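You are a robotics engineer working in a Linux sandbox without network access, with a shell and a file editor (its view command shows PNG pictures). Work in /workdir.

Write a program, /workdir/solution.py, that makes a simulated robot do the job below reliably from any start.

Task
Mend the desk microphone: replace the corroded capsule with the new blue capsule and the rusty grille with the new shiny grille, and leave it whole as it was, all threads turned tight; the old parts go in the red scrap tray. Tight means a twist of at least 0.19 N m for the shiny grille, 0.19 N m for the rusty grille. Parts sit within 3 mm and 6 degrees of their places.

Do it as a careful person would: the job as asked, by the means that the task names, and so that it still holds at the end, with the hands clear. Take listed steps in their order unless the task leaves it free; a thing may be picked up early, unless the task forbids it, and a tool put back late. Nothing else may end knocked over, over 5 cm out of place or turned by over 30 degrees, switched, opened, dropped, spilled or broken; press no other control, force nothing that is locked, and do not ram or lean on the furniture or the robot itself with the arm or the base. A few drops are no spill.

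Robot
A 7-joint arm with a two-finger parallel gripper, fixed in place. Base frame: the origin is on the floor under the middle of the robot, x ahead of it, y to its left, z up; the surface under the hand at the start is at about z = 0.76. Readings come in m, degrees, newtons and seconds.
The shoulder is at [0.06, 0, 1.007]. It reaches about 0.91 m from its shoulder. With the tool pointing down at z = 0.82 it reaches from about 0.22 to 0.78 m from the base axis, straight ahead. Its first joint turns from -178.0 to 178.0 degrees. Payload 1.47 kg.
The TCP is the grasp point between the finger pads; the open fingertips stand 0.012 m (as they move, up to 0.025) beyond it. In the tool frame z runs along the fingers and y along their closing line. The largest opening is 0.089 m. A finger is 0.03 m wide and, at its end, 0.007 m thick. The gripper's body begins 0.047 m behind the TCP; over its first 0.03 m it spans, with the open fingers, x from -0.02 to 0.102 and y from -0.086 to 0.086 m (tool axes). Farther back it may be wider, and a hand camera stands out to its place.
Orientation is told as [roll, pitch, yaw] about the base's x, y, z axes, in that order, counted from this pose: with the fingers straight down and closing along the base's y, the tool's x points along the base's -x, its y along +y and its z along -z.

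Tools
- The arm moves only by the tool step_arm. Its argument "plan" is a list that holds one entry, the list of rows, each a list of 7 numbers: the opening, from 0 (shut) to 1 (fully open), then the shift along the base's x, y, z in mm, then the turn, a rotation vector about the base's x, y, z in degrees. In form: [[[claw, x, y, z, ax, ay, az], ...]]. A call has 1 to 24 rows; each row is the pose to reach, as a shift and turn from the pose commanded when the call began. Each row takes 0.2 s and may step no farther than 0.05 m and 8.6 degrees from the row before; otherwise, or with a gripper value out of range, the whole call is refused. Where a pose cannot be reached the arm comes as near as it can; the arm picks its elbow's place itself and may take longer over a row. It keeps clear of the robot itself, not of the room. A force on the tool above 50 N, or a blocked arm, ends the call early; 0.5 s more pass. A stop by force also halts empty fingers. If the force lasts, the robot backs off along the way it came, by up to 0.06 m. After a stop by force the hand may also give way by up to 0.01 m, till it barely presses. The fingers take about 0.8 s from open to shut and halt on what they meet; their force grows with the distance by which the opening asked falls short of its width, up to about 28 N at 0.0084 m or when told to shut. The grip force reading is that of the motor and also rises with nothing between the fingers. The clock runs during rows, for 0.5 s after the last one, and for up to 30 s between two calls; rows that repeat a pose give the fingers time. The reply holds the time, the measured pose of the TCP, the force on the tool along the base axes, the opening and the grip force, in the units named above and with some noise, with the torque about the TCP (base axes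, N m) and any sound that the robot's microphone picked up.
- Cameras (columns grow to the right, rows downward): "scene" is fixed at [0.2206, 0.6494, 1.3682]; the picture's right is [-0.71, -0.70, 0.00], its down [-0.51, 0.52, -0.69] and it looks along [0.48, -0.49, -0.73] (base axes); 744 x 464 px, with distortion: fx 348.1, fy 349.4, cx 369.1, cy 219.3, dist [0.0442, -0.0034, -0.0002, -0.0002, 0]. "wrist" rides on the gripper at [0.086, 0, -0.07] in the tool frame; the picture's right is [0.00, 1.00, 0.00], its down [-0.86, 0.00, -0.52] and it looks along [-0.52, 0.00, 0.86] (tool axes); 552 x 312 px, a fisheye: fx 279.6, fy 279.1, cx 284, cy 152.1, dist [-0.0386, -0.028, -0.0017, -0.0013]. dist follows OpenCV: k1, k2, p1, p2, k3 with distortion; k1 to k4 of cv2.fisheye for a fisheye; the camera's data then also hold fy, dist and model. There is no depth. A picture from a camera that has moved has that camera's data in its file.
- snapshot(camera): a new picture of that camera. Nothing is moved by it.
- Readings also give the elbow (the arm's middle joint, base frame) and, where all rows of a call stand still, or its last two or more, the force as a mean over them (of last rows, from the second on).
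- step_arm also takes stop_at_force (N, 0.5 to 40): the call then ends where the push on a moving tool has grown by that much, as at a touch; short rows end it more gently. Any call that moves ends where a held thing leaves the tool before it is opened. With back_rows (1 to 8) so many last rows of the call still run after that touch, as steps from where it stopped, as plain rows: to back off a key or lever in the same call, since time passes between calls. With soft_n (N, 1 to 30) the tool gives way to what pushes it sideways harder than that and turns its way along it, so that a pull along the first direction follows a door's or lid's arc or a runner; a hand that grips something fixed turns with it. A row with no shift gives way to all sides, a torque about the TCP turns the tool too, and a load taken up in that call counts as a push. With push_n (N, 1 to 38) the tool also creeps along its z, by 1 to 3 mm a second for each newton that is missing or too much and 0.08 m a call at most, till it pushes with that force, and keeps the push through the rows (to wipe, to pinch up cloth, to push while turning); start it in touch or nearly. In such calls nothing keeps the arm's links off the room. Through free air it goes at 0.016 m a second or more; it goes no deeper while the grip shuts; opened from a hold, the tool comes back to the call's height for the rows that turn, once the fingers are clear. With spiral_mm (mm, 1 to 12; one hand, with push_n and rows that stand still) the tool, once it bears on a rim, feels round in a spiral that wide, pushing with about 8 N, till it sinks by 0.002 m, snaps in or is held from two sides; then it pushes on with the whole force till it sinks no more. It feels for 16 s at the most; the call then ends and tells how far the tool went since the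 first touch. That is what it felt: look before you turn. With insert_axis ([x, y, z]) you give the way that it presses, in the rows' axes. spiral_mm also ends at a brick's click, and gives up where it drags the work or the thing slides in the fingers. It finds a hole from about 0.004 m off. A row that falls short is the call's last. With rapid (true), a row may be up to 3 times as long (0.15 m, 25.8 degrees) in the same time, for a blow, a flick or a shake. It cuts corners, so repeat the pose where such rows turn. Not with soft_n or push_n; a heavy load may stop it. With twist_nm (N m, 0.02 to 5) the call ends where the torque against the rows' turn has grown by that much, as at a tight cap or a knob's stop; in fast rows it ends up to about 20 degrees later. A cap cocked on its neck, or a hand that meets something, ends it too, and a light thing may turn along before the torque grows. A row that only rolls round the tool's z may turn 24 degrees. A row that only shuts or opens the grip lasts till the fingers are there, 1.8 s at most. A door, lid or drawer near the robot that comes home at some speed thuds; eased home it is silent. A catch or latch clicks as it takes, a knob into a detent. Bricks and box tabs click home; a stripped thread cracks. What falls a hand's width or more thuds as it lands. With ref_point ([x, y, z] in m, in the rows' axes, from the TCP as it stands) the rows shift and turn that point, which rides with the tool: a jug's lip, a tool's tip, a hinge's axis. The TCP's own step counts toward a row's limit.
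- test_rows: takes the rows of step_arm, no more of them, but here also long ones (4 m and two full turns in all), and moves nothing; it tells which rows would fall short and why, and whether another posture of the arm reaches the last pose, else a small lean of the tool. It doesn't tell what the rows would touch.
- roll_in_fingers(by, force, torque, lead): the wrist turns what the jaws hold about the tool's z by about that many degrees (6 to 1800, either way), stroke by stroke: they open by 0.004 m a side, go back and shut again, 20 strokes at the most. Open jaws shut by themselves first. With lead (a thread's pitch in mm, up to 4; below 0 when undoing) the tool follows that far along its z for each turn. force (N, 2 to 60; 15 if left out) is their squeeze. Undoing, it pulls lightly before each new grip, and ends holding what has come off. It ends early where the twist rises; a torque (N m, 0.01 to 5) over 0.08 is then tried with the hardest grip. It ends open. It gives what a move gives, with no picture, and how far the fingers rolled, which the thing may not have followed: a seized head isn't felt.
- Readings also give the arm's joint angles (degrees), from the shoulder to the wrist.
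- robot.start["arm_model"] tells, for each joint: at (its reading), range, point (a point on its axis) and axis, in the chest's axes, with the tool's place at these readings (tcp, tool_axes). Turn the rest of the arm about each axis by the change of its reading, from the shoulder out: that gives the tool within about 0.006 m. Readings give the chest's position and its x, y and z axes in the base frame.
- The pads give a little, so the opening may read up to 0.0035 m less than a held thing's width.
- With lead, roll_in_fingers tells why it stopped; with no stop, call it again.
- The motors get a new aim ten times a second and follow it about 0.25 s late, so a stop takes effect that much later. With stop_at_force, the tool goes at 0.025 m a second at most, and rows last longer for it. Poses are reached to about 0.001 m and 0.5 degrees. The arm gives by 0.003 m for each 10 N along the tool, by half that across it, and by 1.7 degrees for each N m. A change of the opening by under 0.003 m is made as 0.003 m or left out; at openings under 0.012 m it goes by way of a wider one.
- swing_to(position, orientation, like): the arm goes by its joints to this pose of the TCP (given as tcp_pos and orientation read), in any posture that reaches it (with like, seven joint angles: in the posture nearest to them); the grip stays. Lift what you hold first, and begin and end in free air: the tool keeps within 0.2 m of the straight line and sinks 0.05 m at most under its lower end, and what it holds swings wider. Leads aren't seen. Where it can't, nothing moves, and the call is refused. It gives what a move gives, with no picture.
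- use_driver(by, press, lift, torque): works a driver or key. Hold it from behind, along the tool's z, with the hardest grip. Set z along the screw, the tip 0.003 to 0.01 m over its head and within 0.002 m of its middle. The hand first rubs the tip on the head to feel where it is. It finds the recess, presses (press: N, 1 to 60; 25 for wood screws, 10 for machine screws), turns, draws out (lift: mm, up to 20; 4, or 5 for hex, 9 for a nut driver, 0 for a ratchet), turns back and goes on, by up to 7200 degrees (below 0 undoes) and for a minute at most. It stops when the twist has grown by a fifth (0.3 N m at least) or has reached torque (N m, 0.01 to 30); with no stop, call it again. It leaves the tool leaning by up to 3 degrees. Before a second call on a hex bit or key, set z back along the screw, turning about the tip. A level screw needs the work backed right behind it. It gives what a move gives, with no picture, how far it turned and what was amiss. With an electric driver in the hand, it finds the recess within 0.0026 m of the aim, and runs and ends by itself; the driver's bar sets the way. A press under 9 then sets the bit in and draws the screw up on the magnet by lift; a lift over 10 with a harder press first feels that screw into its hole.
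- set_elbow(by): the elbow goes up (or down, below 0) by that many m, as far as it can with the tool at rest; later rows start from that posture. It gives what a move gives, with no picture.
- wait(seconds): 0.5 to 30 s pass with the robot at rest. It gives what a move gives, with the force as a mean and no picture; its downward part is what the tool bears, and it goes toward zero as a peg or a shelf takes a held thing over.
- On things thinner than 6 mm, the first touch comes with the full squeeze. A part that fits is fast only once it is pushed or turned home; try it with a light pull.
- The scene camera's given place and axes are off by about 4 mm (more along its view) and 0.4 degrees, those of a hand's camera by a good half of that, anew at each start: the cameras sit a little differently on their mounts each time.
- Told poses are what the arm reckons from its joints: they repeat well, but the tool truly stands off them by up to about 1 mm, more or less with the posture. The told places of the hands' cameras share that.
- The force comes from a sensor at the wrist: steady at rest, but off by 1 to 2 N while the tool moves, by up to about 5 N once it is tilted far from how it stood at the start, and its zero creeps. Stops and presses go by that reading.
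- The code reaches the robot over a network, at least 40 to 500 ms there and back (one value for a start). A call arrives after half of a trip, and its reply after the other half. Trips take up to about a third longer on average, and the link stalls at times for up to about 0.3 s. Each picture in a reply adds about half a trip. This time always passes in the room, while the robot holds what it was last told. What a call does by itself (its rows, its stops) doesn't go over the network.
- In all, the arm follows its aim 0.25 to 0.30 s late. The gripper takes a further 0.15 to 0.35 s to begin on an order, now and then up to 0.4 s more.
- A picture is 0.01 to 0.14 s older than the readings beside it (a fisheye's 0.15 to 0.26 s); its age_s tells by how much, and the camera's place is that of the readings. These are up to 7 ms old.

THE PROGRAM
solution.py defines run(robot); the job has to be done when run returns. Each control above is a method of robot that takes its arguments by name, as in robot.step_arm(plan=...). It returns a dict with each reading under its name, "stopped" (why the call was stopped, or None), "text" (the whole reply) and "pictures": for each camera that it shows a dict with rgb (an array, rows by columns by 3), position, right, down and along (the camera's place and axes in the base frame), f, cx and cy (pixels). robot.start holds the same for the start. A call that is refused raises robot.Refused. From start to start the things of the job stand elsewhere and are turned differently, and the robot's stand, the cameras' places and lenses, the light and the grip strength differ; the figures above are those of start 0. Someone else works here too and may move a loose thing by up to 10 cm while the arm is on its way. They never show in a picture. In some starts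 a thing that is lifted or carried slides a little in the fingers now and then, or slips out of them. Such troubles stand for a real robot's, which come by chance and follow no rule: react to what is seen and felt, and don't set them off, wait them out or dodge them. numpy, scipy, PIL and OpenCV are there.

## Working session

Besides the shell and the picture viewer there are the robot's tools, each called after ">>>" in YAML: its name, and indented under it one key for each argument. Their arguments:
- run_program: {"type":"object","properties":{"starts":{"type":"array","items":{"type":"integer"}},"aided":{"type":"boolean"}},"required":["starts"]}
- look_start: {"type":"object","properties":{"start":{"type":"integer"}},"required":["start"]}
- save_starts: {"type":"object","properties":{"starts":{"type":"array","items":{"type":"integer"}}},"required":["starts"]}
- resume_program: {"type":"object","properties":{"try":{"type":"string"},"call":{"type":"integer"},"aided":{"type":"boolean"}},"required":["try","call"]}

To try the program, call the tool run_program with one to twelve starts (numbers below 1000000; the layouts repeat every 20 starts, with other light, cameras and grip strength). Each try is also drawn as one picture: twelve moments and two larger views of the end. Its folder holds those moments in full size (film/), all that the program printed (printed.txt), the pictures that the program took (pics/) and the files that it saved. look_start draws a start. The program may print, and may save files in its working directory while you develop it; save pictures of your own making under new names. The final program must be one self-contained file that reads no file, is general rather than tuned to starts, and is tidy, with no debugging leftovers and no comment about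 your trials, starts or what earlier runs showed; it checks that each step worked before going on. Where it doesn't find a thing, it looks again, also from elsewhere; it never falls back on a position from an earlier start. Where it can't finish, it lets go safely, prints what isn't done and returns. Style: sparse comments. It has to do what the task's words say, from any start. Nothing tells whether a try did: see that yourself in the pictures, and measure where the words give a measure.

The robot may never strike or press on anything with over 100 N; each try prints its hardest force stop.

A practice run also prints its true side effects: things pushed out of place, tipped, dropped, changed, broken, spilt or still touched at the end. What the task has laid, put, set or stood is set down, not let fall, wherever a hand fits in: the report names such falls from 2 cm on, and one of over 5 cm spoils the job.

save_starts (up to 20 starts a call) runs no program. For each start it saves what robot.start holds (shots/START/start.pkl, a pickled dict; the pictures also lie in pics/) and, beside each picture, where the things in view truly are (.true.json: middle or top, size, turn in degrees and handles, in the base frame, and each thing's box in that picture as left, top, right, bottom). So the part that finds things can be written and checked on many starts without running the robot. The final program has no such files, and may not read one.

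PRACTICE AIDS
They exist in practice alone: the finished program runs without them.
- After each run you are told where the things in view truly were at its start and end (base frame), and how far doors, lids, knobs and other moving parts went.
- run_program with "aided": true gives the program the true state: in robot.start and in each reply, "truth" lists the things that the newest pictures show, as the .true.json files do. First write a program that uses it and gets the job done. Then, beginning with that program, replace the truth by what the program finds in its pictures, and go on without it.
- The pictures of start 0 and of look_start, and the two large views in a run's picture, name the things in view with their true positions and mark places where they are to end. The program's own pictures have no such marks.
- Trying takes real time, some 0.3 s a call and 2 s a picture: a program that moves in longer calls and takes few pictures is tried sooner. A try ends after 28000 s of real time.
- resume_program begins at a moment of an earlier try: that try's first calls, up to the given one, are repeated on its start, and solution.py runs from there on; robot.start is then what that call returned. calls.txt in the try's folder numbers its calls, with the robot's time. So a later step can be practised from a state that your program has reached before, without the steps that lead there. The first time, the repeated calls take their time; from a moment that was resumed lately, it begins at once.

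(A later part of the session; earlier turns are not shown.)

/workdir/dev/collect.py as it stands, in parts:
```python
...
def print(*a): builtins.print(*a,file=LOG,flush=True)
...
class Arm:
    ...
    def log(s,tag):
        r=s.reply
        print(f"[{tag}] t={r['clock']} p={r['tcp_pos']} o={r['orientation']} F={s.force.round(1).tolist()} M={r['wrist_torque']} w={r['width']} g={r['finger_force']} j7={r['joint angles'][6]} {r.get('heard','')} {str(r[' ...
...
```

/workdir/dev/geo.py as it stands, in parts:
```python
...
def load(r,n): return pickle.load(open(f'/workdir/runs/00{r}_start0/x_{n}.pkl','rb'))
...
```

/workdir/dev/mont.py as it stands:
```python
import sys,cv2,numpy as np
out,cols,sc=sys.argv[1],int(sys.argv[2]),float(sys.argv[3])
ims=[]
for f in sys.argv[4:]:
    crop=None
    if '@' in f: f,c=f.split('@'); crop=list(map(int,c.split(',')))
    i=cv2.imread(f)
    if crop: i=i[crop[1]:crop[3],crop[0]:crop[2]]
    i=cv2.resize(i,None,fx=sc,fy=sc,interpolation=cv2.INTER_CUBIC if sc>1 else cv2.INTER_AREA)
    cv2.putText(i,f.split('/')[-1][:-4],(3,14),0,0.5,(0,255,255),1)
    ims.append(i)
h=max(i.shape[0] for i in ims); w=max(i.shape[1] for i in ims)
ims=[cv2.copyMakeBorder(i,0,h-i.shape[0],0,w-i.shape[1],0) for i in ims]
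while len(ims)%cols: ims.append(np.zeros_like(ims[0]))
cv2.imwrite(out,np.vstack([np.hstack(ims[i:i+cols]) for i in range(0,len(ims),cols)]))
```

```bash
cd /workdir; cat > dev/sumlog.py <<'E'
import sys,re,glob
for f in sorted(glob.glob(f'runs/{sys.argv[1]}_start*/log.txt'),key=lambda f:int(re.findall(r'start(\d+)',f)[0])):
    L=open(f).read().split('\n'); out=[]
    for i,l in enumerate(L):
        m=re.match(r'\s+(\w+) CHANGED (.*?) \[(.*?)\] yaw (\S+) tilt (\S+) rel \[(.*)\]',l)
        if m:
            rel=[int(float(x)) for x in m[6].split()]; tag=m[1]
            exp={'rusty':0,'shiny':0,'filter':-13,'filter2':-13,'old':-21,'blue':-21}.get(tag.split('_')[0],99)
            if int(m[5])>1 or max(abs(rel[0]),abs(rel[1]))>2 or (tag.endswith(('lift','over')) and abs(rel[2]-exp)>1): out.append(f'{tag}:{m[2]} tilt{m[5]} {rel}')
        if ' snap' in l or ' pop ' in l and l[0]=='[': out.append(l.split()[-1]+re.findall(r'F=\[.*, (\S+)\] M',L[i-1])[0]+'/'+re.findall(r'F=\[.*, (\S+)\] M',l)[0]+' g'+re.findall(r'g=(\S+)',l)[0])
        if any(k in l for k in('LOST','thud','crack','left','leav')): out.append(l[:30]+'..'+l[-90:])
    tw=[re.findall(r'M=\[.*, (\S+)\] w',l)[0] for l in L if l.startswith('[tw')]
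    print(f.split('/')[1],'; '.join(out),'| tw',' '.join(tw[-8:]))
E
python3 dev/sumlog.py 012; for s in 12 16; do echo; sed -n '/blue_put/,$p' runs/012_start$s/log.txt | cut -c1-230 | grep -v -E '^\[tw|^\[stroke|^[a-z]' | head -15; done
```

```text
012_start2 pop-10.1/-0.2 g27.5; snap27.7/28.3 g28.3 | tw 0.24 0.27 0.29 0.31 0.32 0.32 0.33 0.76
012_start3 pop-10.0/-1.7 g28.0; snap21.6/21.9 g27.7 | tw 0.23 0.25 0.26 0.29 0.32 0.29 0.3 0.73
012_start4 pop-10.3/0.2 g28.4; snap17.0/18.8 g28.3; filter2_hover:pop filter tilt0 [68, 45, -73] | tw 0.24 0.24 0.28 0.3 0.3 0.31 0.35 0.72
012_start5 pop-13.2/0.2 g28.5; snap12.6/13.7 g27.4 | tw 0.3 0.31 0.32 0.36 0.37 0.34 0.37 0.77
012_start6 pop-10.4/-2.0 g27.8; old_lift:corroded capsule tilt2 [0, 0, -22]; old_over:corroded capsule tilt2 [-1, 0, -21]; snap16.7/18.0 g27.8; filter2_put:pop filter tilt2 [1, 1, -33] | tw 0.21 0.24 0.29 0.31 0.3 0.32 0.31 0.46
012_start7 pop-12.4/0.4 g28.0; snap24.8/25.1 g27.9 | tw 0.23 0.25 0.27 0.3 0.3 0.31 0.32 0.77
012_start8 pop-11.8/-0.2 g28.3; old_lift:corroded capsule tilt2 [0, -1, -21]; old_over:corroded capsule tilt2 [0, 0, -21]; snap19.3/21.4 g27.9 | tw 0.22 0.25 0.29 0.3 0.31 0.3 0.31 0.63
012_start9 pop-10.4/0.0 g27.4; snap24.3/25.8 g28.3 | tw 0.23 0.27 0.27 0.31 0.34 0.32 0.34 0.7
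012_start12 pop-9.4/0.4 g28.4; [grip] t=305.5 p=[0.3571, 0.63..] M=[0.02, 0.02, 0.0] w=0.0 g=22.2 j7=20.9  stopped in row 1: the held thing left the tool; [None] t=307.2 p=[0.352, 0.643..M=[0.05, 0.01, -0.01] w=0.0 g=22.6 j7=21.8  stopped in row 3: the held thing left the tool; LOST clock: 307.2..LOST clock: 307.2; stopped in row 3: the held thi..stopped in row 3: the held thing left the tool; the commanded pose is now the measured one; lost:shiny grille tilt9 [0, -2, -54]; lost_over:pop filter tilt7 [3, -2, -35]; lost_over:shiny grille tilt0 [-89, 119, -163] | tw 
012_start14 pop-11.8/-0.9 g27.7; old_lift:corroded capsule tilt2 [-1, -1, -21]; old_over:corroded capsule tilt2 [-1, -1, -21]; snap20.8/22.3 g28.2 | tw 0.25 0.28 0.29 0.33 0.33 0.32 0.3 0.78
012_start16 pop-12.5/-0.8 g28.0; snap23.3/24.6 g27.5; [grip] t=344.8 p=[0.3584, 0.63.. M=[-0.08, 0.07, 0.0] w=0.0 g=21.0 j7=21.0  stopped in row 1: the held thing left the tool; shiny_grip:shiny grille tilt1 [-3, 5, -54]; shiny_lift:shiny grille tilt18 [3, -4, -54]; shiny_over:pop filter tilt6 [-1, 3, -72]; shiny_over:shiny grille tilt0 [-95, 123, -198]; shiny_on:pop filter tilt0 [-2, 3, -41]; [grip] t=406.2 p=[0.448, 0.518..[-0.04, 0.02, 0.01] w=0.0 g=22.0 j7=-131.5  stopped in row 1: the held thing left the tool; [stroke] t=428.7 p=[0.4482, 0...[-0.06, 0.0, -0.01] w=0.0 g=22.8 j7=-118.4  stopped in row 3: the held thing left the tool | tw -0.01 0.0 -0.01 0.0 0.0 0.0 0.0 -0.01
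012_start17 pop-12.0/-0.0 g28.2; snap15.0/15.6 g28.0 | tw 0.24 0.27 0.29 0.29 0.33 0.33 0.3 0.77

    blue_put CHANGED blue capsule [0.447, 0.518, 0.91] yaw -44.0 tilt 0 rel [ -0.  -0. -51.]
[grip] t=276.9 p=[0.3176, 0.5362, 0.7943] o=[0.0, 0.1, -135.1] F=[0.2, -0.1, 0.6] M=[0.02, 0.0, -0.01] w=0.0361 g=18.2 j7=24.4  
    filter2_lift CHANGED pop filter [0.316, 0.536, 0.831] yaw -45.0 tilt 0 rel [ -1.  -1. -13.]
    filter2_over CHANGED pop filter [0.446, 0.518, 0.987] yaw -44.0 tilt 0 rel [ -1.  -0. -13.]
[None] t=289.9 p=[0.4475, 0.5184, 0.9313] o=[0.0, 0.2, -135.0] F=[0.1, -0.7, 1.0] M=[0.1, 0.01, -0.01] w=0.0361 g=18.8 j7=11.3  stopped in row 15: force
[grip] t=291.3 p=[0.4474, 0.5184, 0.9312] o=[0.0, 0.2, -135.0] F=[0.3, -0.3, 0.0] M=[0.05, 0.04, 0.0] w=0.0481 g=0.0 j7=11.3  
    filter2_put CHANGED pop filter [0.447, 0.518, 0.918] yaw -44.0 tilt 0 rel [ -0.  -0. -52.]
[None] t=303.5 p=[0.3544, 0.635, 0.8298] o=[-0.1, 0.1, -135.0] F=[0.2, -0.7, 0.4] M=[0.11, 0.02, -0.01] w=0.0699 g=0.1 j7=21.2  stopped in row 2: force
[grip] t=305.5 p=[0.3571, 0.6374, 0.8477] o=[-0.5, 1.4, -134.7] F=[1.2, -1.7, 3.9] M=[0.02, 0.02, 0.0] w=0.0 g=22.2 j7=20.9  stopped in row 1: the held thing left the tool
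    shiny_grip CHANGED shiny grille [0.355, 0.639, 0.794] yaw -44.0 tilt 1 rel [ -2.   2. -54.]
[None] t=307.2 p=[0.352, 0.6438, 0.8509] o=[0.3, 0.4, -135.0] F=[0.3, -0.4, 0.6] M=[0.05, 0.01, -0.01] w=0.0 g=22.6 j7=21.8  stopped in row 3: the held thing left the tool
LOST clock: 307.2
    lost CHANGED shiny grille [0.352, 0.642, 0.797] yaw -45.0 tilt 9 rel [  0.  -2. -54.]
    lost_over CHANGED pop filter [0.447, 0.517, 0.922] yaw 27.0 tilt 7 rel [  3.  -2. -35.]
    lost_over CHANGED shiny grille [0.355, 0.638, 0.794] yaw -45.0 tilt 0 rel [ -89.  119. -163.]

    blue_put CHANGED blue capsule [0.447, 0.518, 0.909] yaw -45.0 tilt 0 rel [  0.  -0. -51.]
[grip] t=309.7 p=[0.3161, 0.5358, 0.7936] o=[-0.1, 0.0, -135.0] F=[0.0, 0.3, 0.1] M=[-0.01, 0.01, -0.01] w=0.036 g=18.8 j7=24.3  
    filter2_lift CHANGED pop filter [0.316, 0.536, 0.831] yaw -45.0 tilt 0 rel [  0.  -0. -13.]
    filter2_over CHANGED pop filter [0.447, 0.518, 0.987] yaw -45.0 tilt 0 rel [  0.   0. -13.]
[None] t=325.1 p=[0.4469, 0.518, 0.9308] o=[-0.1, 0.1, -135.0] F=[0.1, 0.4, 1.0] M=[-0.01, -0.02, 0.0] w=0.036 g=15.7 j7=11.4  stopped in row 14: force
[grip] t=326.7 p=[0.4469, 0.518, 0.9307] o=[-0.1, 0.1, -135.0] F=[0.0, 0.4, -0.1] M=[-0.05, 0.01, -0.01] w=0.0485 g=0.1 j7=11.4  
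    filter2_put CHANGED pop filter [0.447, 0.518, 0.918] yaw -45.0 tilt 0 rel [ -0.   0. -52.]
[None] t=342.3 p=[0.3551, 0.6339, 0.8331] o=[-0.1, 0.2, -135.0] F=[-0.4, 0.7, -0.3] M=[-0.08, -0.05, -0.01] w=0.0704 g=0.2 j7=21.1  stopped in row 2: force
[grip] t=344.8 p=[0.3584, 0.6345, 0.8483] o=[0.0, 0.4, -135.0] F=[0.0, -0.2, 0.8] M=[-0.08, 0.07, 0.0] w=0.0 g=21.0 j7=21.0  stopped in row 1: the held thing left the tool
    shiny_grip CHANGED shiny grille [0.355, 0.639, 0.794] yaw -45.0 tilt 1 rel [ -3.   5. -54.]
    shiny_lift CHANGED shiny grille [0.35, 0.647, 0.8] yaw -45.0 tilt 18 rel [  3.  -4. -54.]
    shiny_over CHANGED pop filter [0.449, 0.518, 0.92] yaw -49.0 tilt 6 rel [ -1.   3. -72.]
    shiny_over CHANGED shiny grille [0.355, 0.638, 0.794] yaw -46.0 tilt 0 rel [ -95.  123. -198.]
[None] t=363.9 p=[0.4495, 0.5155, 0.9589] o=[0.0, 0.0, 13.1] F=[0.0, 0.0, 1.3] M=[-0.02, 0.03, -0.01] w=0.0 g=21.8 j7=-132.4  stopped in row 2: force
    shiny_on CHANGED pop filter [0.448, 0.518, 0.918] yaw -49.0 tilt 0 rel [ -2.   3. -41.]
```

```bash
cd /workdir; sed -n '/^LOST/,/chest axes/p' runs/012_start12/log.txt; tail -14 runs/012_start12/calls.txt; python3 - <<'E'
import pickle,cv2
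for s in (12,16):
  P=pickle.load(open(f'runs/012_start{s}/pics.pkl','rb'))
  for p in P:
    if p['name'] in('shiny_hover','shiny_grip','lost_sc'):
        print(s,p['name'],p['tcp'],p['ori'],[t['centre'] for t in p['truth'] if t['name']=='shiny grille']); cv2.imwrite(f"/tmp/{s}_{p['name']}.png",p['rgb'][...,::-1])
E
python3 dev/mont.py /tmp/a.png 2 1 /tmp/12_shiny_hover.png /tmp/12_lost_sc.png; grep -h "_hover CHANGED" runs/012_*/log.txt
```

```text
LOST clock: 307.2
tcp_pos: [0.352, 0.6438, 0.8509]
orientation: [0.3, 0.4, -135.0]
wrist_force: [0.3, -0.4, 0.6]
wrist_torque: [0.05, 0.01, -0.01]
width: 0.0
finger_force: 22.6
joint angles: [64.4, 59.5, 3.1, 45.4, -3.2, 74.9, 21.8]
elbow: [0.178, 0.253, 1.1108]
joints allow a turn about the tool's z of: [160.0, -210.0]
chest position: [0.0001, -0.0001, 1.0071]
chest axes: [[1.0, 0.0, 0.0], [0.0, 1.0, 0.0], [0.0, 0.0, 1.0]]
172 298.7 s step_arm
173 300.1 s step_arm
174 300.2 s snapshot
175 301.5 s step_arm
176 303.5 s step_arm
177 305.5 s step_arm
178 305.6 s snapshot
179 307.2 s step_arm
180 309.8 s wait
181 309.8 s snapshot
182 309.9 s snapshot
183 311.2 s step_arm
184 314.6 s step_arm
185 314.7 s snapshot
12 shiny_hover [0.3542 0.6335 0.8531] [0.0, 0.2, -134.9] [[0.344, 0.649, 0.794]]
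12 shiny_grip [0.3571 0.6374 0.8477] [-0.5, 1.4, -134.7] [[0.355, 0.639, 0.794]]
12 lost_sc [0.352  0.6438 0.8509] [0.3, 0.4, -135.0] [[0.352, 0.642, 0.797]]
16 shiny_hover [0.3552 0.6336 0.854 ] [0.3, -0.1, -135.0] [[0.344, 0.649, 0.794]]
16 shiny_grip [0.3584 0.6345 0.8483] [0.0, 0.4, -135.0] [[0.355, 0.639, 0.794]]
    filter2_hover CHANGED pop filter [0.419, 0.475, 0.781] yaw -45.0 tilt 0 rel [ 68.  45. -73.]
```

View /tmp/a.png

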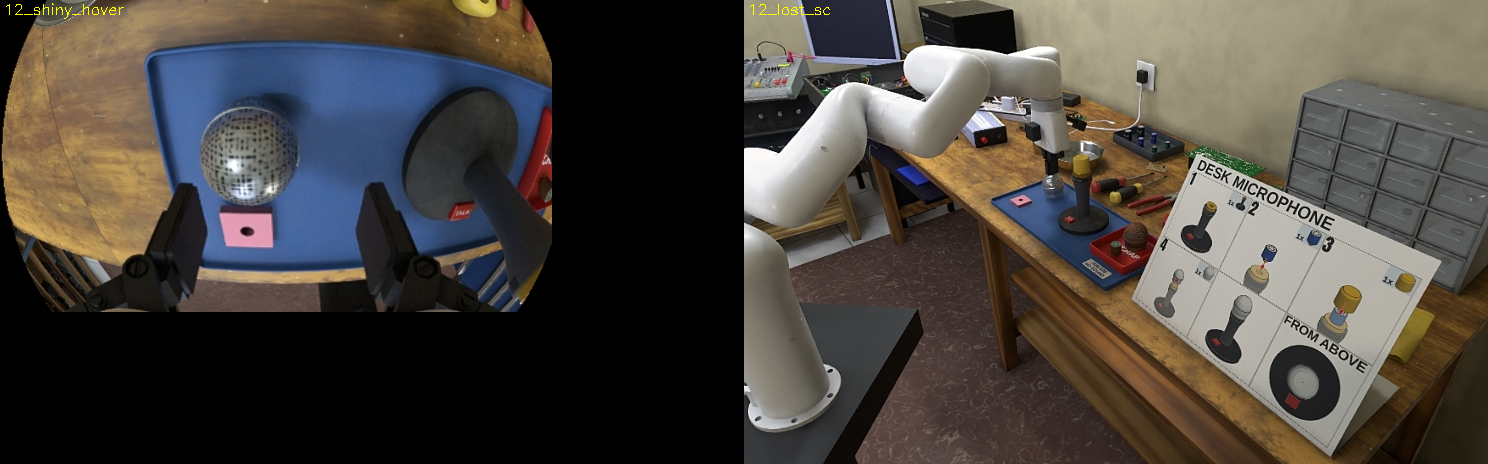

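```bash
cd /workdir && ls && cat dev/collect.py && cat dev/geo.py && cat dev/mont.py && cat dev/sumlog.py && nproc && free -g
```

```text
dev
pics
runs
shots
solution.py
start0
tools_dump.py
import numpy as np, pickle
from scipy.spatial.transform import Rotation
import builtins
LOG=open('log.txt','w')
def print(*a): builtins.print(*a,file=LOG,flush=True)
FULL=0.089; UP=np.array([0,0,1.])
def wrap(a): return (a+180)%360-180
class Arm:
    def __init__(s,robot):
        s.robot=robot; s.reply=robot.start; s.opening=s.reply['width']
        s.yaw=s.home(s.pos)-s.reply['joint angles'][6]; s.tilt=0; s.sync(); s.pics=[]; s.T={}; s.heard=[]
        for t in robot.start['truth']: s.T[t['name']]=t
    @property
    def pos(s): return np.array(s.reply['tcp_pos'])
    @property
    def force(s): return np.array(s.reply.get('mean force',s.reply['wrist_force']))
    def home(s,p): return np.degrees(np.arctan2(p[1],p[0]-0.06))-180
    def sync(s):
        s.aim=s.pos; s.turn=Rotation.from_euler('xyz',s.reply['orientation'],degrees=True); s.yaw+=wrap(s.reply['orientation'][2]-s.yaw)
    def log(s,tag):
        r=s.reply
        print(f"[{tag}] t={r['clock']} p={r['tcp_pos']} o={r['orientation']} F={s.force.round(1).tolist()} M={r['wrist_torque']} w={r['width']} g={r['finger_force']} j7={r['joint angles'][6]} {r.get('heard','')} {str(r['stopped'] or '').split('; the comm')[0].replace('the force on the tool changed by as much as was asked','force')}")
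    def move(s,pos=None,yaw=None,tilt=0,opening=None,step=0.03,spin=7,rest=2,tag=None,**k):
        pos=s.aim if pos is None else np.array(pos,float); yaw=s.yaw if yaw is None else yaw
        if opening is not None: s.opening=opening
        n=int(np.ceil(max(np.linalg.norm(pos-s.aim)/step,np.hypot(yaw-s.yaw,tilt-s.tilt)/spin,1)))
        path=[(s.aim+f*(pos-s.aim),s.yaw+f*(yaw-s.yaw),s.tilt+f*(tilt-s.tilt)) for f in np.r_[np.arange(1,n+1)/n,np.ones(rest)]]
        while path:
            part,path=path[:24],path[24:]
            turns=[Rotation.from_euler('xyz',[0,t,y],degrees=True) for _,y,t in part]
            rows=[[min(1,s.opening/FULL),*((p[0]-s.aim)*1000).tolist(),*(t*s.turn.inv()).as_rotvec(degrees=True).tolist()] for p,t in zip(part,turns)]
            s.reply=s.robot.step_arm(plan=[rows],**k)
            if s.reply.get('heard'): s.heard.append(str(s.reply['heard']))
            if tag or s.reply['stopped'] or s.reply.get('heard'): s.log(tag)
            if s.reply['stopped']:
                s.yaw=(s.yaw+part[-1][1])/2; s.sync(); return False
            (s.aim,s.yaw,s.tilt),s.turn=part[-1],turns[-1]
        return True
    def go(s,pos=None,yaw=None,**k):
        pos=s.aim if pos is None else pos
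        yaw=s.yaw if yaw is None else yaw
        if not s.move(pos,yaw,**k): raise Lost()
        if np.linalg.norm(s.pos-s.aim)>0.0009:
            s.aim=s.aim+0.7*(s.pos-s.aim); s.move(pos,yaw,**k)
    def grip(s,w): s.move(opening=w,rest=0,tag='grip')
    def snap(s,name,cam='wrist'):
        r=s.robot.snapshot(camera=cam); p=dict(r['pictures'][cam]); p.update(name=name,truth=r['truth'],tcp=s.pos,ori=s.reply['orientation'],width=s.reply['width']); s.pics.append(p)
        for t in r['truth']:
            o=s.T.get(t['name']); s.T[t['name']]=t
            if 'tilt' in t and o and any(k in t['name'] for k in('grille','capsule','filter','micro','scrap')) and (np.linalg.norm(np.subtract(t['centre'],o['centre']))>0.0015 or abs(t['tilt']-o['tilt'])>1 or abs(t['yaw']-o['yaw'])>1): print('   ',name,'CHANGED',t['name'],t['centre'],'yaw',t['yaw'],'tilt',t['tilt'],'rel',((np.array(t['centre'])-s.pos)*1000).round(0))
    def xy(s,n): return np.array(s.T[n]['centre'])*[1,1,0]
class Lost(Exception): pass
def job(a):
    def pick(name,z,yaw,w,wg,tag):
        a.go(a.xy(name)+UP,yaw,opening=0.07)
        for i in range(3):
            p=a.xy(name); a.go(p+UP*(z+0.06),yaw); a.snap(tag+'_hover')
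            if np.linalg.norm(p-a.xy(name))<0.003: break
            a.go(p+UP); d=a.xy('desk microphone')-a.xy(name)
            if 0.03<np.linalg.norm(d)<0.13: yaw=h+np.clip(wrap(np.degrees(np.arctan2(d[1],d[0]))-h),-140,140)
            a.go(a.xy(name)+UP,yaw)
        p=a.xy(name); a.move(opening=w); a.move(p+UP*z,stop_at_force=5); a.grip(wg); a.snap(tag+'_grip')
        if tag=='old':
            for i in range(8):
                if not a.move(a.aim+UP*0.0015,tag='pull') or a.reply.get('heard'): break
        if not a.move(p+UP*(z+0.05),step=0.004): raise Lost()
        a.snap(tag+'_lift'); a.go(p+UP)
    def put(p,z,yaw,w,tag):
        a.go(p+UP,yaw); a.go(p+UP*(z+0.025)); a.snap(tag+'_over'); a.move(p+UP*(z-0.01),stop_at_force=3); a.grip(w); a.go(p+UP*(z+0.08)); a.snap(tag+'_put'); a.go(p+UP)
    mic=a.xy('rusty grille'); h=a.home(mic)
    a.go(mic+UP*1.09,h,tilt=20); a.snap('over')
    for i,(z,dy) in enumerate([(1.04,0),(0.98,-90),(0.98,0),(0.98,90)]):
        a.go(a.xy('rusty grille')+UP*z,h+dy); a.snap(f'cal{i}')
    mic=a.xy('rusty grille')
    a.go(mic+UP*0.995,h-140); a.grip(0); a.move(mic+UP*0.96,stop_at_force=2.5,step=0.002); a.go(mic+UP*0.995); a.grip(0.07)
    z=0.922; a.go(mic+UP*0.97); a.move(mic+UP*z,stop_at_force=5)
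    for k in range(7):
        a.grip(0)
        if k==0:
            a.snap('rusty_grip')
            for i in range(4): a.move(yaw=a.yaw+2+4*i,tag='undo')
        z+=0.001*280/360
        a.move(mic+UP*z,h+140,spin=8,tag='stroke')
        if a.move(mic+UP*(z+0.008),stop_at_force=5,step=0.002): break
        a.grip(0.066); a.go(mic+UP*z); a.go(mic+UP*z,h-140,spin=20)
    if not a.move(mic+UP*0.98,step=0.005): raise Lost()
    a.snap('rusty_lift'); a.go(mic+UP,-135)
    u=np.array([.7071,-.7071,0]); v=np.array([.7071,.7071,0])
    put(a.xy('red scrap tray')-0.005*u+0.026*v,0.798,-135,0.065,'rusty')
    pick('pop filter',0.931,-135,0.05,0.032,'filter')
    pk=max([mic-i*u+j*v for i in(0.105,0.15,0.2) for j in(-0.08,-0.055,0,0.04)],key=lambda p:min(np.linalg.norm(p-a.xy(n)) for n in('blue capsule','shiny grille')))
    put(pk,0.794,-135,0.046,'filter')
    a.go(mic+UP); a.snap('bare')
    pick('corroded capsule',0.930,-135,0.038,0,'old')
    put(a.xy('red scrap tray')-0.005*u-0.03*v,0.805,-135,0.036,'old')
    a.go(mic+UP*1.09,h,tilt=20,opening=FULL); a.snap('over2')
    for i,dy in enumerate((-90,90)):
        a.go(mic+UP*0.94,h+dy); a.snap(f'sock{i}')
    mic=a.xy('desk microphone'); a.go(mic+UP)
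    pick('blue capsule',0.802,-135,0.038,0,'blue')
    a.go(mic+UP,-135); a.go(mic+UP*0.975); a.snap('blue_over'); mic=a.xy('desk microphone'); a.go(mic+UP*0.95); F0=a.force
    a.move(mic+UP*0.92,stop_at_force=4,step=0.002); p0=a.aim; F=np.zeros(3); out=(mic-[0.06,0,0])/np.linalg.norm(mic-[0.06,0,0])
    for i in range(14):
        a.move(a.aim+0.002*(-UP-0.3*out)+0.00015*F*[1,1,0],tag='push'); F=a.force-F0
        if a.reply.get('heard') or F[2]>36: break
    a.move(p0-UP*0.001,step=0.004); a.grip(0.038); a.go(mic+UP*0.96); a.snap('blue_put'); a.go(mic+UP)
    pick('pop filter',0.794,-135,0.05,0.032,'filter2')
    a.go(mic+UP); a.snap('filter2_over'); mic=a.xy('desk microphone'); a.go(mic+UP*0.965); a.move(mic+UP*0.92,stop_at_force=7,step=0.003); a.grip(0.048); a.go(mic+UP*0.97); a.snap('filter2_put'); a.go(mic+UP)
    pick('shiny grille',0.794,-135,0.072,0,'shiny')
    a.go(mic+UP*1.02,h+140); a.snap('shiny_over'); mic=a.xy('desk microphone'); a.go(mic+UP*0.975); a.move(mic+UP*0.91,stop_at_force=4,step=0.004)
    z=a.pos[2]; a.snap('shiny_on')
    for k in range(7):
        z-=0.001*280/360
        if not a.move(mic+UP*(z-0.0005),h-140,spin=7,twist_nm=0.1,tag='stroke'): break
        a.grip(0.066); a.go(mic+UP*z); a.go(mic+UP*z,h+140,spin=20); a.grip(0)
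    a.snap('shiny_snug')
    for i in range(25):
        a.move(yaw=a.yaw-2,tag='tw')
        if a.reply['wrist_torque'][2]>0.42: break
    a.grip(0.07); a.go(mic+UP*0.98); a.snap('done'); a.go(mic+UP*1.09,h,tilt=20); a.snap('over3')
def run(robot):
    a=Arm(robot)
    try: job(a)
    except Lost:
        print('LOST',a.reply['text']); robot.wait(seconds=2); a.snap('lost'); a.snap('lost_sc','scene')
        mic=a.xy('desk microphone'); a.move(a.aim*[1,1,0]+UP*1.05); a.move(mic+UP*1.09,a.home(mic),tilt=20,opening=FULL); a.snap('lost_over')
    finally: pickle.dump(a.pics,open('pics.pkl','wb'))
    pass
import numpy as np, cv2, pickle
from scipy.spatial.transform import Rotation as Rot
from scipy.optimize import least_squares
from scipy.ndimage import map_coordinates
def load(r,n): return pickle.load(open(f'/workdir/runs/00{r}_start0/x_{n}.pkl','rb'))
def proj(pic,P,c):
    A=np.array([pic['right'],pic['down'],pic['along']])
    q=Rot.from_rotvec(c[3:6]*1e-3).apply((P-pic['position'])@A.T-c[:3]*1e-3)
    r=np.hypot(q[:,0],q[:,1])+1e-12; t=np.arctan2(r,q[:,2]); k=pic['dist']
    td=t*(1+k[0]*t**2+k[1]*t**4+k[2]*t**6+k[3]*t**8)
    return np.c_[pic['f']*td*q[:,0]/r+pic['cx'],pic['fy']*td*q[:,1]/r+pic['cy']]
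ang=np.linspace(0,2*np.pi,120,endpoint=False)
def cloud(prof,xy):
    return np.vstack([np.c_[xy[0]+r*1e-3*np.cos(ang),xy[1]+r*1e-3*np.sin(ang),np.full(len(ang),z*1e-3)] for r,z in prof])
names='cx cy cz rx ry rz mx my baseR baseH brassR capR ballR ballZ ballV collarR filtR filtTopR filtCh'.split()
x0=np.array([0,0,0,0,0,0,411.2,341,60,777,20,12,27,923,28,23.5,18,16,2.])
def shape(n,x):
    g=dict(zip(names,x))
    if n=='base': return [(g['baseR'],766),(g['baseR'],g['baseH'])]
    if n=='brass': return [(g['brassR'],902)]
    if n=='cap': return [(g['capR'],924)]
    if n=='filt': return [(g['filtR'],z) for z in np.linspace(902,934-g['filtCh'],12)]+[(g['filtTopR'],934)]
    if n=='ball': return [(g['collarR'],893)]+[(g['ballR']*np.cos(t),g['ballZ']+g['ballV']*np.sin(t)) for t in np.linspace(-.5,1.5,24)]
obs=[(load(2,n),['base','ball']) for n in('m0','m1','m2','m3')]+[(load(3,'side'),['ball'])]+[(load(5,n),['base','filt']) for n in('f0','f1','f2')]+[(load(5,n),['base','cap']) for n in('c0','c1','c2')]+[(load(6,n),['base','brass']) for n in('k0','k1','c4')]
def corr(x,w):
    out=[]
    for pic,shs in obs:
        lab=cv2.GaussianBlur(cv2.cvtColor(pic['rgb'].astype(np.float32)/255,cv2.COLOR_RGB2Lab),(0,0),0.7)
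        for s in shs:
            uv=proj(pic,cloud(shape(s,x),x[6:8]*1e-3),x)
            h=cv2.convexHull(uv.astype(np.float32),returnPoints=False)[:,0]
            p=uv[h]; t=np.roll(p,-1,0)-np.roll(p,1,0); n=np.c_[t[:,1],-t[:,0]]; n/=np.linalg.norm(n,axis=1)[:,None]
            d=np.arange(-w-1,w+1.01,.25); q=p[:,None]+d[None,:,None]*n[:,None]
            v=np.stack([map_coordinates(lab[...,c],[q[...,1],q[...,0]],order=3) for c in range(3)],-1)
            e=np.linalg.norm(v[:,8:]-v[:,:-8],axis=-1); k=e.argmax(1); ok=(k>0)&(k<e.shape[1]-1)&(e.max(1)>7)
            out.append((pic,s,h[ok],(p+d[4:-4][k][:,None]*n)[ok],n[ok]))
    return out
def res(x,C): return np.concatenate([((proj(pic,cloud(shape(s,x),x[6:8]*1e-3)[h],x)-p)*n).sum(1) for pic,s,h,p,n in C]+[(x-x0)*0.05])
if __name__=='__main__':
    x=x0.copy()
    for w in(7,5,3,2,2):
        C=corr(x,w); x=least_squares(res,x,args=(C,),loss='cauchy',f_scale=0.5).x
        print(np.median(abs(res(x,C))))
    print(dict(zip(names,x.round(2).tolist())))
    ims=[]
    for pic,shs in [obs[i] for i in(2,4,5,11)]:
        im=cv2.resize(pic['rgb'][...,::-1],None,fx=3,fy=3,interpolation=cv2.INTER_CUBIC)
        for s in shs:
            uv=proj(pic,cloud(shape(s,x),x[6:8]*1e-3),x)
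            for p in cv2.convexHull(uv.astype(np.float32))[:,0]: cv2.circle(im,tuple(np.round(p*3+1).astype(int).tolist()),1,(0,255,0),-1)
        ims.append(im[60:780,630:1050])
    cv2.imwrite('/tmp/a.png',np.hstack(ims))
import sys,cv2,numpy as np
out,cols,sc=sys.argv[1],int(sys.argv[2]),float(sys.argv[3])
ims=[]
for f in sys.argv[4:]:
    crop=None
    if '@' in f: f,c=f.split('@'); crop=list(map(int,c.split(',')))
    i=cv2.imread(f)
    if crop: i=i[crop[1]:crop[3],crop[0]:crop[2]]
    i=cv2.resize(i,None,fx=sc,fy=sc,interpolation=cv2.INTER_CUBIC if sc>1 else cv2.INTER_AREA)
    cv2.putText(i,f.split('/')[-1][:-4],(3,14),0,0.5,(0,255,255),1)
    ims.append(i)
h=max(i.shape[0] for i in ims); w=max(i.shape[1] for i in ims)
ims=[cv2.copyMakeBorder(i,0,h-i.shape[0],0,w-i.shape[1],0) for i in ims]
while len(ims)%cols: ims.append(np.zeros_like(ims[0]))
cv2.imwrite(out,np.vstack([np.hstack(ims[i:i+cols]) for i in range(0,len(ims),cols)]))
import sys,re,glob
for f in sorted(glob.glob(f'runs/{sys.argv[1]}_start*/log.txt'),key=lambda f:int(re.findall(r'start(\d+)',f)[0])):
    L=open(f).read().split('\n'); out=[]
    for i,l in enumerate(L):
        m=re.match(r'\s+(\w+) CHANGED (.*?) \[(.*?)\] yaw (\S+) tilt (\S+) rel \[(.*)\]',l)
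        if m:
            rel=[int(float(x)) for x in m[6].split()]; tag=m[1]
            exp={'rusty':0,'shiny':0,'filter':-13,'filter2':-13,'old':-21,'blue':-21}.get(tag.split('_')[0],99)
            if int(m[5])>1 or max(abs(rel[0]),abs(rel[1]))>2 or (tag.endswith(('lift','over')) and abs(rel[2]-exp)>1): out.append(f'{tag}:{m[2]} tilt{m[5]} {rel}')
        if ' snap' in l or ' pop ' in l and l[0]=='[': out.append(l.split()[-1]+re.findall(r'F=\[.*, (\S+)\] M',L[i-1])[0]+'/'+re.findall(r'F=\[.*, (\S+)\] M',l)[0]+' g'+re.findall(r'g=(\S+)',l)[0])
        if any(k in l for k in('LOST','thud','crack','left','leav')): out.append(l[:30]+'..'+l[-90:])
    tw=[re.findall(r'M=\[.*, (\S+)\] w',l)[0] for l in L if l.startswith('[tw')]
    print(f.split('/')[1],'; '.join(out),'| tw',' '.join(tw[-8:]))
2
               total        used        free      shared  buff/cache   available
Mem:               3           0           3           0           0           3
Swap:              0           0           0
```

```bash
cd /workdir && ls runs runs/012_start12 && cat runs/012_start12/log.txt | tail -40 && python -c "import cv2, scipy, numpy; print(cv2.__version__, scipy.__version__, numpy.__version__)"
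```

```text
runs:
002_start0
003_start0
004_start0
005_start0
006_start0
007_start0
008_start0
009_start0
010_start0
011_start1
011_start12
011_start9
012_start12
012_start14
012_start16
012_start17
012_start2
012_start3
012_start4
012_start5
012_start6
012_start7
012_start8
012_start9

runs/012_start12:
calls.txt
film
film.png
log.txt
pics
pics.pkl
printed.txt
solution.py
[push] t=244.8 p=[0.446, 0.5176, 0.9314] o=[0.0, 0.1, -135.1] F=[0.7, -0.1, 2.9] M=[-0.01, 0.06, 0.0] w=0.0239 g=27.3 j7=10.7  
[push] t=246.0 p=[0.4458, 0.5175, 0.9313] o=[-0.1, 0.4, -135.1] F=[1.5, 0.5, 5.0] M=[0.01, 0.07, -0.01] w=0.0239 g=28.2 j7=10.7  
[push] t=247.2 p=[0.4458, 0.5175, 0.9313] o=[-0.1, 0.5, -135.1] F=[1.2, -0.0, 7.4] M=[0.04, 0.07, 0.0] w=0.0239 g=27.9 j7=10.8  
[push] t=248.4 p=[0.4458, 0.5172, 0.9313] o=[-0.1, 0.6, -135.1] F=[1.5, 1.3, 8.4] M=[0.04, 0.07, -0.01] w=0.0239 g=27.7 j7=10.7  
[push] t=249.7 p=[0.4459, 0.5171, 0.9313] o=[-0.1, 0.7, -135.1] F=[0.9, 0.7, 10.8] M=[0.02, 0.08, -0.01] w=0.0239 g=27.6 j7=10.7  
[push] t=250.9 p=[0.4458, 0.5171, 0.9312] o=[-0.1, 0.8, -135.1] F=[1.6, 0.6, 12.8] M=[0.04, 0.1, -0.01] w=0.0239 g=28.5 j7=10.8  
[push] t=252.1 p=[0.4457, 0.5173, 0.9312] o=[-0.1, 0.9, -135.1] F=[0.9, -0.3, 15.3] M=[-0.03, 0.09, -0.01] w=0.0239 g=27.9 j7=10.8  
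[push] t=253.3 p=[0.4457, 0.5172, 0.9311] o=[-0.2, 1.1, -135.1] F=[0.5, -0.1, 17.5] M=[0.01, 0.11, -0.01] w=0.0239 g=27.4 j7=10.7  
[push] t=254.6 p=[0.4456, 0.5172, 0.9311] o=[-0.2, 1.3, -135.1] F=[1.1, -0.3, 19.8] M=[-0.01, 0.07, -0.01] w=0.0239 g=27.5 j7=10.8  
[push] t=255.8 p=[0.4456, 0.5168, 0.9309] o=[-0.3, 1.5, -135.1] F=[1.1, 0.6, 21.9] M=[0.04, 0.04, -0.01] w=0.0239 g=27.7 j7=10.8  
[push] t=257.0 p=[0.4457, 0.5168, 0.9308] o=[-0.3, 1.6, -135.1] F=[0.4, -0.2, 24.2] M=[0.04, 0.06, -0.01] w=0.0239 g=28.6 j7=10.8  
[push] t=258.2 p=[0.4455, 0.5166, 0.9307] o=[-0.3, 1.9, -135.1] F=[1.1, 0.9, 25.5] M=[0.09, 0.02, 0.0] w=0.0239 g=28.5 j7=10.8  
[grip] t=262.1 p=[0.4464, 0.5181, 0.9349] o=[0.0, -0.1, -135.1] F=[0.3, -0.4, 0.2] M=[0.02, 0.08, -0.01] w=0.0375 g=0.1 j7=10.7  
    blue_put CHANGED blue capsule [0.447, 0.518, 0.91] yaw -44.0 tilt 0 rel [ -0.  -0. -51.]
[grip] t=276.9 p=[0.3176, 0.5362, 0.7943] o=[0.0, 0.1, -135.1] F=[0.2, -0.1, 0.6] M=[0.02, 0.0, -0.01] w=0.0361 g=18.2 j7=24.4  
    filter2_lift CHANGED pop filter [0.316, 0.536, 0.831] yaw -45.0 tilt 0 rel [ -1.  -1. -13.]
    filter2_over CHANGED pop filter [0.446, 0.518, 0.987] yaw -44.0 tilt 0 rel [ -1.  -0. -13.]
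[None] t=289.9 p=[0.4475, 0.5184, 0.9313] o=[0.0, 0.2, -135.0] F=[0.1, -0.7, 1.0] M=[0.1, 0.01, -0.01] w=0.0361 g=18.8 j7=11.3  stopped in row 15: force
[grip] t=291.3 p=[0.4474, 0.5184, 0.9312] o=[0.0, 0.2, -135.0] F=[0.3, -0.3, 0.0] M=[0.05, 0.04, 0.0] w=0.0481 g=0.0 j7=11.3  
    filter2_put CHANGED pop filter [0.447, 0.518, 0.918] yaw -44.0 tilt 0 rel [ -0.  -0. -52.]
[None] t=303.5 p=[0.3544, 0.635, 0.8298] o=[-0.1, 0.1, -135.0] F=[0.2, -0.7, 0.4] M=[0.11, 0.02, -0.01] w=0.0699 g=0.1 j7=21.2  stopped in row 2: force
[grip] t=305.5 p=[0.3571, 0.6374, 0.8477] o=[-0.5, 1.4, -134.7] F=[1.2, -1.7, 3.9] M=[0.02, 0.02, 0.0] w=0.0 g=22.2 j7=20.9  stopped in row 1: the held thing left the tool
    shiny_grip CHANGED shiny grille [0.355, 0.639, 0.794] yaw -44.0 tilt 1 rel [ -2.   2. -54.]
[None] t=307.2 p=[0.352, 0.6438, 0.8509] o=[0.3, 0.4, -135.0] F=[0.3, -0.4, 0.6] M=[0.05, 0.01, -0.01] w=0.0 g=22.6 j7=21.8  stopped in row 3: the held thing left the tool
LOST clock: 307.2
tcp_pos: [0.352, 0.6438, 0.8509]
orientation: [0.3, 0.4, -135.0]
wrist_force: [0.3, -0.4, 0.6]
wrist_torque: [0.05, 0.01, -0.01]
width: 0.0
finger_force: 22.6
joint angles: [64.4, 59.5, 3.1, 45.4, -3.2, 74.9, 21.8]
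elbow: [0.178, 0.253, 1.1108]
joints allow a turn about the tool's z of: [160.0, -210.0]
chest position: [0.0001, -0.0001, 1.0071]
chest axes: [[1.0, 0.0, 0.0], [0.0, 1.0, 0.0], [0.0, 0.0, 1.0]]
stopped in row 3: the held thing left the tool; the commanded pose is now the measured one
    lost CHANGED shiny grille [0.352, 0.642, 0.797] yaw -45.0 tilt 9 rel [  0.  -2. -54.]
    lost_over CHANGED pop filter [0.447, 0.517, 0.922] yaw 27.0 tilt 7 rel [  3.  -2. -35.]
    lost_over CHANGED shiny grille [0.355, 0.638, 0.794] yaw -45.0 tilt 0 rel [ -89.  119. -163.]
4.12.0 1.16.1 2.3.5
```

```bash
cd /workdir && cat > solution.py <<'EOF'
import numpy as np
from scipy.spatial.transform import Rotation
def run(robot):
    s=robot.start; p0=np.array(s['tcp_pos']); print({k:v for k,v in s.items() if k not in('pictures','truth','text')})
    for p in ([0.344,0.649,1.0],[0.344,0.649,0.95],[0.344,0.649,0.9],[0.344,0.649,0.854],[0.344,0.649,0.794],[0.39,0.70,0.86],[0.39,0.70,0.794],[0.446,0.518,1.05],[0.446,0.518,1.1]):
        rows=[[1,*((np.array([0.4,0.45,1.0])-p0)*1000),0,0,-135],[1,*((np.array(p)-p0)*1000),0,0,-135]]
        r=robot.test_rows(plan=[[list(map(float,x)) for x in rows]])
        print(p,{k:v for k,v in r.items() if k!='pictures'})
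EOF
python - <<'EOF'
import json,glob,numpy as np
for n in range(20):
    T={}
    for f in glob.glob(f'/workdir/shots/{n}/pics/*.true.json'):
        d=json.load(open(f))
        for t in (d if isinstance(d,list) else d.get('things',d)): T[t['name']]=t
    print(n,[(k[:5],np.round(T[k]['centre'],3).tolist(),round(float(np.hypot(T[k]['centre'][0]-.06,T[k]['centre'][1])),3)) for k in('rusty grille','shiny grille','red scrap tray') if k in T])
EOF
```

```text
0 [('rusty', [0.411, 0.341, 0.922], 0.489), ('shiny', [0.309, 0.472, 0.794], 0.534), ('red s', [0.523, 0.224, 0.777], 0.514)]
1 [('rusty', [0.412, 0.27, 0.922], 0.444), ('shiny', [0.309, 0.401, 0.794], 0.472)]
2 [('rusty', [0.376, 0.447, 0.922], 0.547), ('shiny', [0.273, 0.578, 0.794], 0.616), ('red s', [0.488, 0.33, 0.777], 0.54)]
3 [('rusty', [0.411, 0.482, 0.922], 0.596), ('shiny', [0.309, 0.613, 0.794], 0.662)]
4 [('rusty', [0.482, 0.412, 0.922], 0.59), ('shiny', [0.38, 0.543, 0.794], 0.63)]
5 [('rusty', [0.482, 0.412, 0.922], 0.59), ('shiny', [0.38, 0.543, 0.794], 0.63)]
6 [('rusty', [0.411, 0.412, 0.922], 0.541), ('shiny', [0.309, 0.542, 0.794], 0.596), ('red s', [0.523, 0.294, 0.777], 0.548)]
7 [('rusty', [0.447, 0.376, 0.922], 0.54), ('shiny', [0.344, 0.507, 0.794], 0.581)]
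8 [('rusty', [0.27, 0.412, 0.922], 0.462), ('shiny', [0.167, 0.542, 0.794], 0.552)]
9 [('rusty', [0.517, 0.376, 0.922], 0.592), ('shiny', [0.415, 0.507, 0.794], 0.619), ('red s', [0.629, 0.259, 0.777], 0.625)]
10 [('rusty', [0.411, 0.412, 0.922], 0.541), ('shiny', [0.309, 0.542, 0.794], 0.596)]
11 [('rusty', [0.482, 0.341, 0.922], 0.543), ('shiny', [0.38, 0.472, 0.794], 0.57)]
12 [('rusty', [0.447, 0.518, 0.922], 0.647), ('shiny', [0.344, 0.649, 0.794], 0.708)]
13 [('rusty', [0.411, 0.412, 0.922], 0.541), ('shiny', [0.309, 0.542, 0.794], 0.596)]
14 [('rusty', [0.376, 0.306, 0.922], 0.44), ('shiny', [0.273, 0.436, 0.794], 0.485), ('red s', [0.488, 0.188, 0.777], 0.467)]
15 [('rusty', [0.447, 0.376, 0.922], 0.54), ('shiny', [0.344, 0.507, 0.794], 0.581)]
16 [('rusty', [0.447, 0.518, 0.922], 0.647), ('shiny', [0.344, 0.649, 0.794], 0.708)]
17 [('rusty', [0.376, 0.447, 0.922], 0.547), ('shiny', [0.273, 0.578, 0.794], 0.616), ('red s', [0.488, 0.33, 0.777], 0.54)]
18 [('rusty', [0.482, 0.412, 0.922], 0.59), ('shiny', [0.38, 0.543, 0.794], 0.63), ('red s', [0.594, 0.294, 0.777], 0.61)]
19 [('rusty', [0.376, 0.376, 0.922], 0.491), ('shiny', [0.274, 0.507, 0.794], 0.55)]
```

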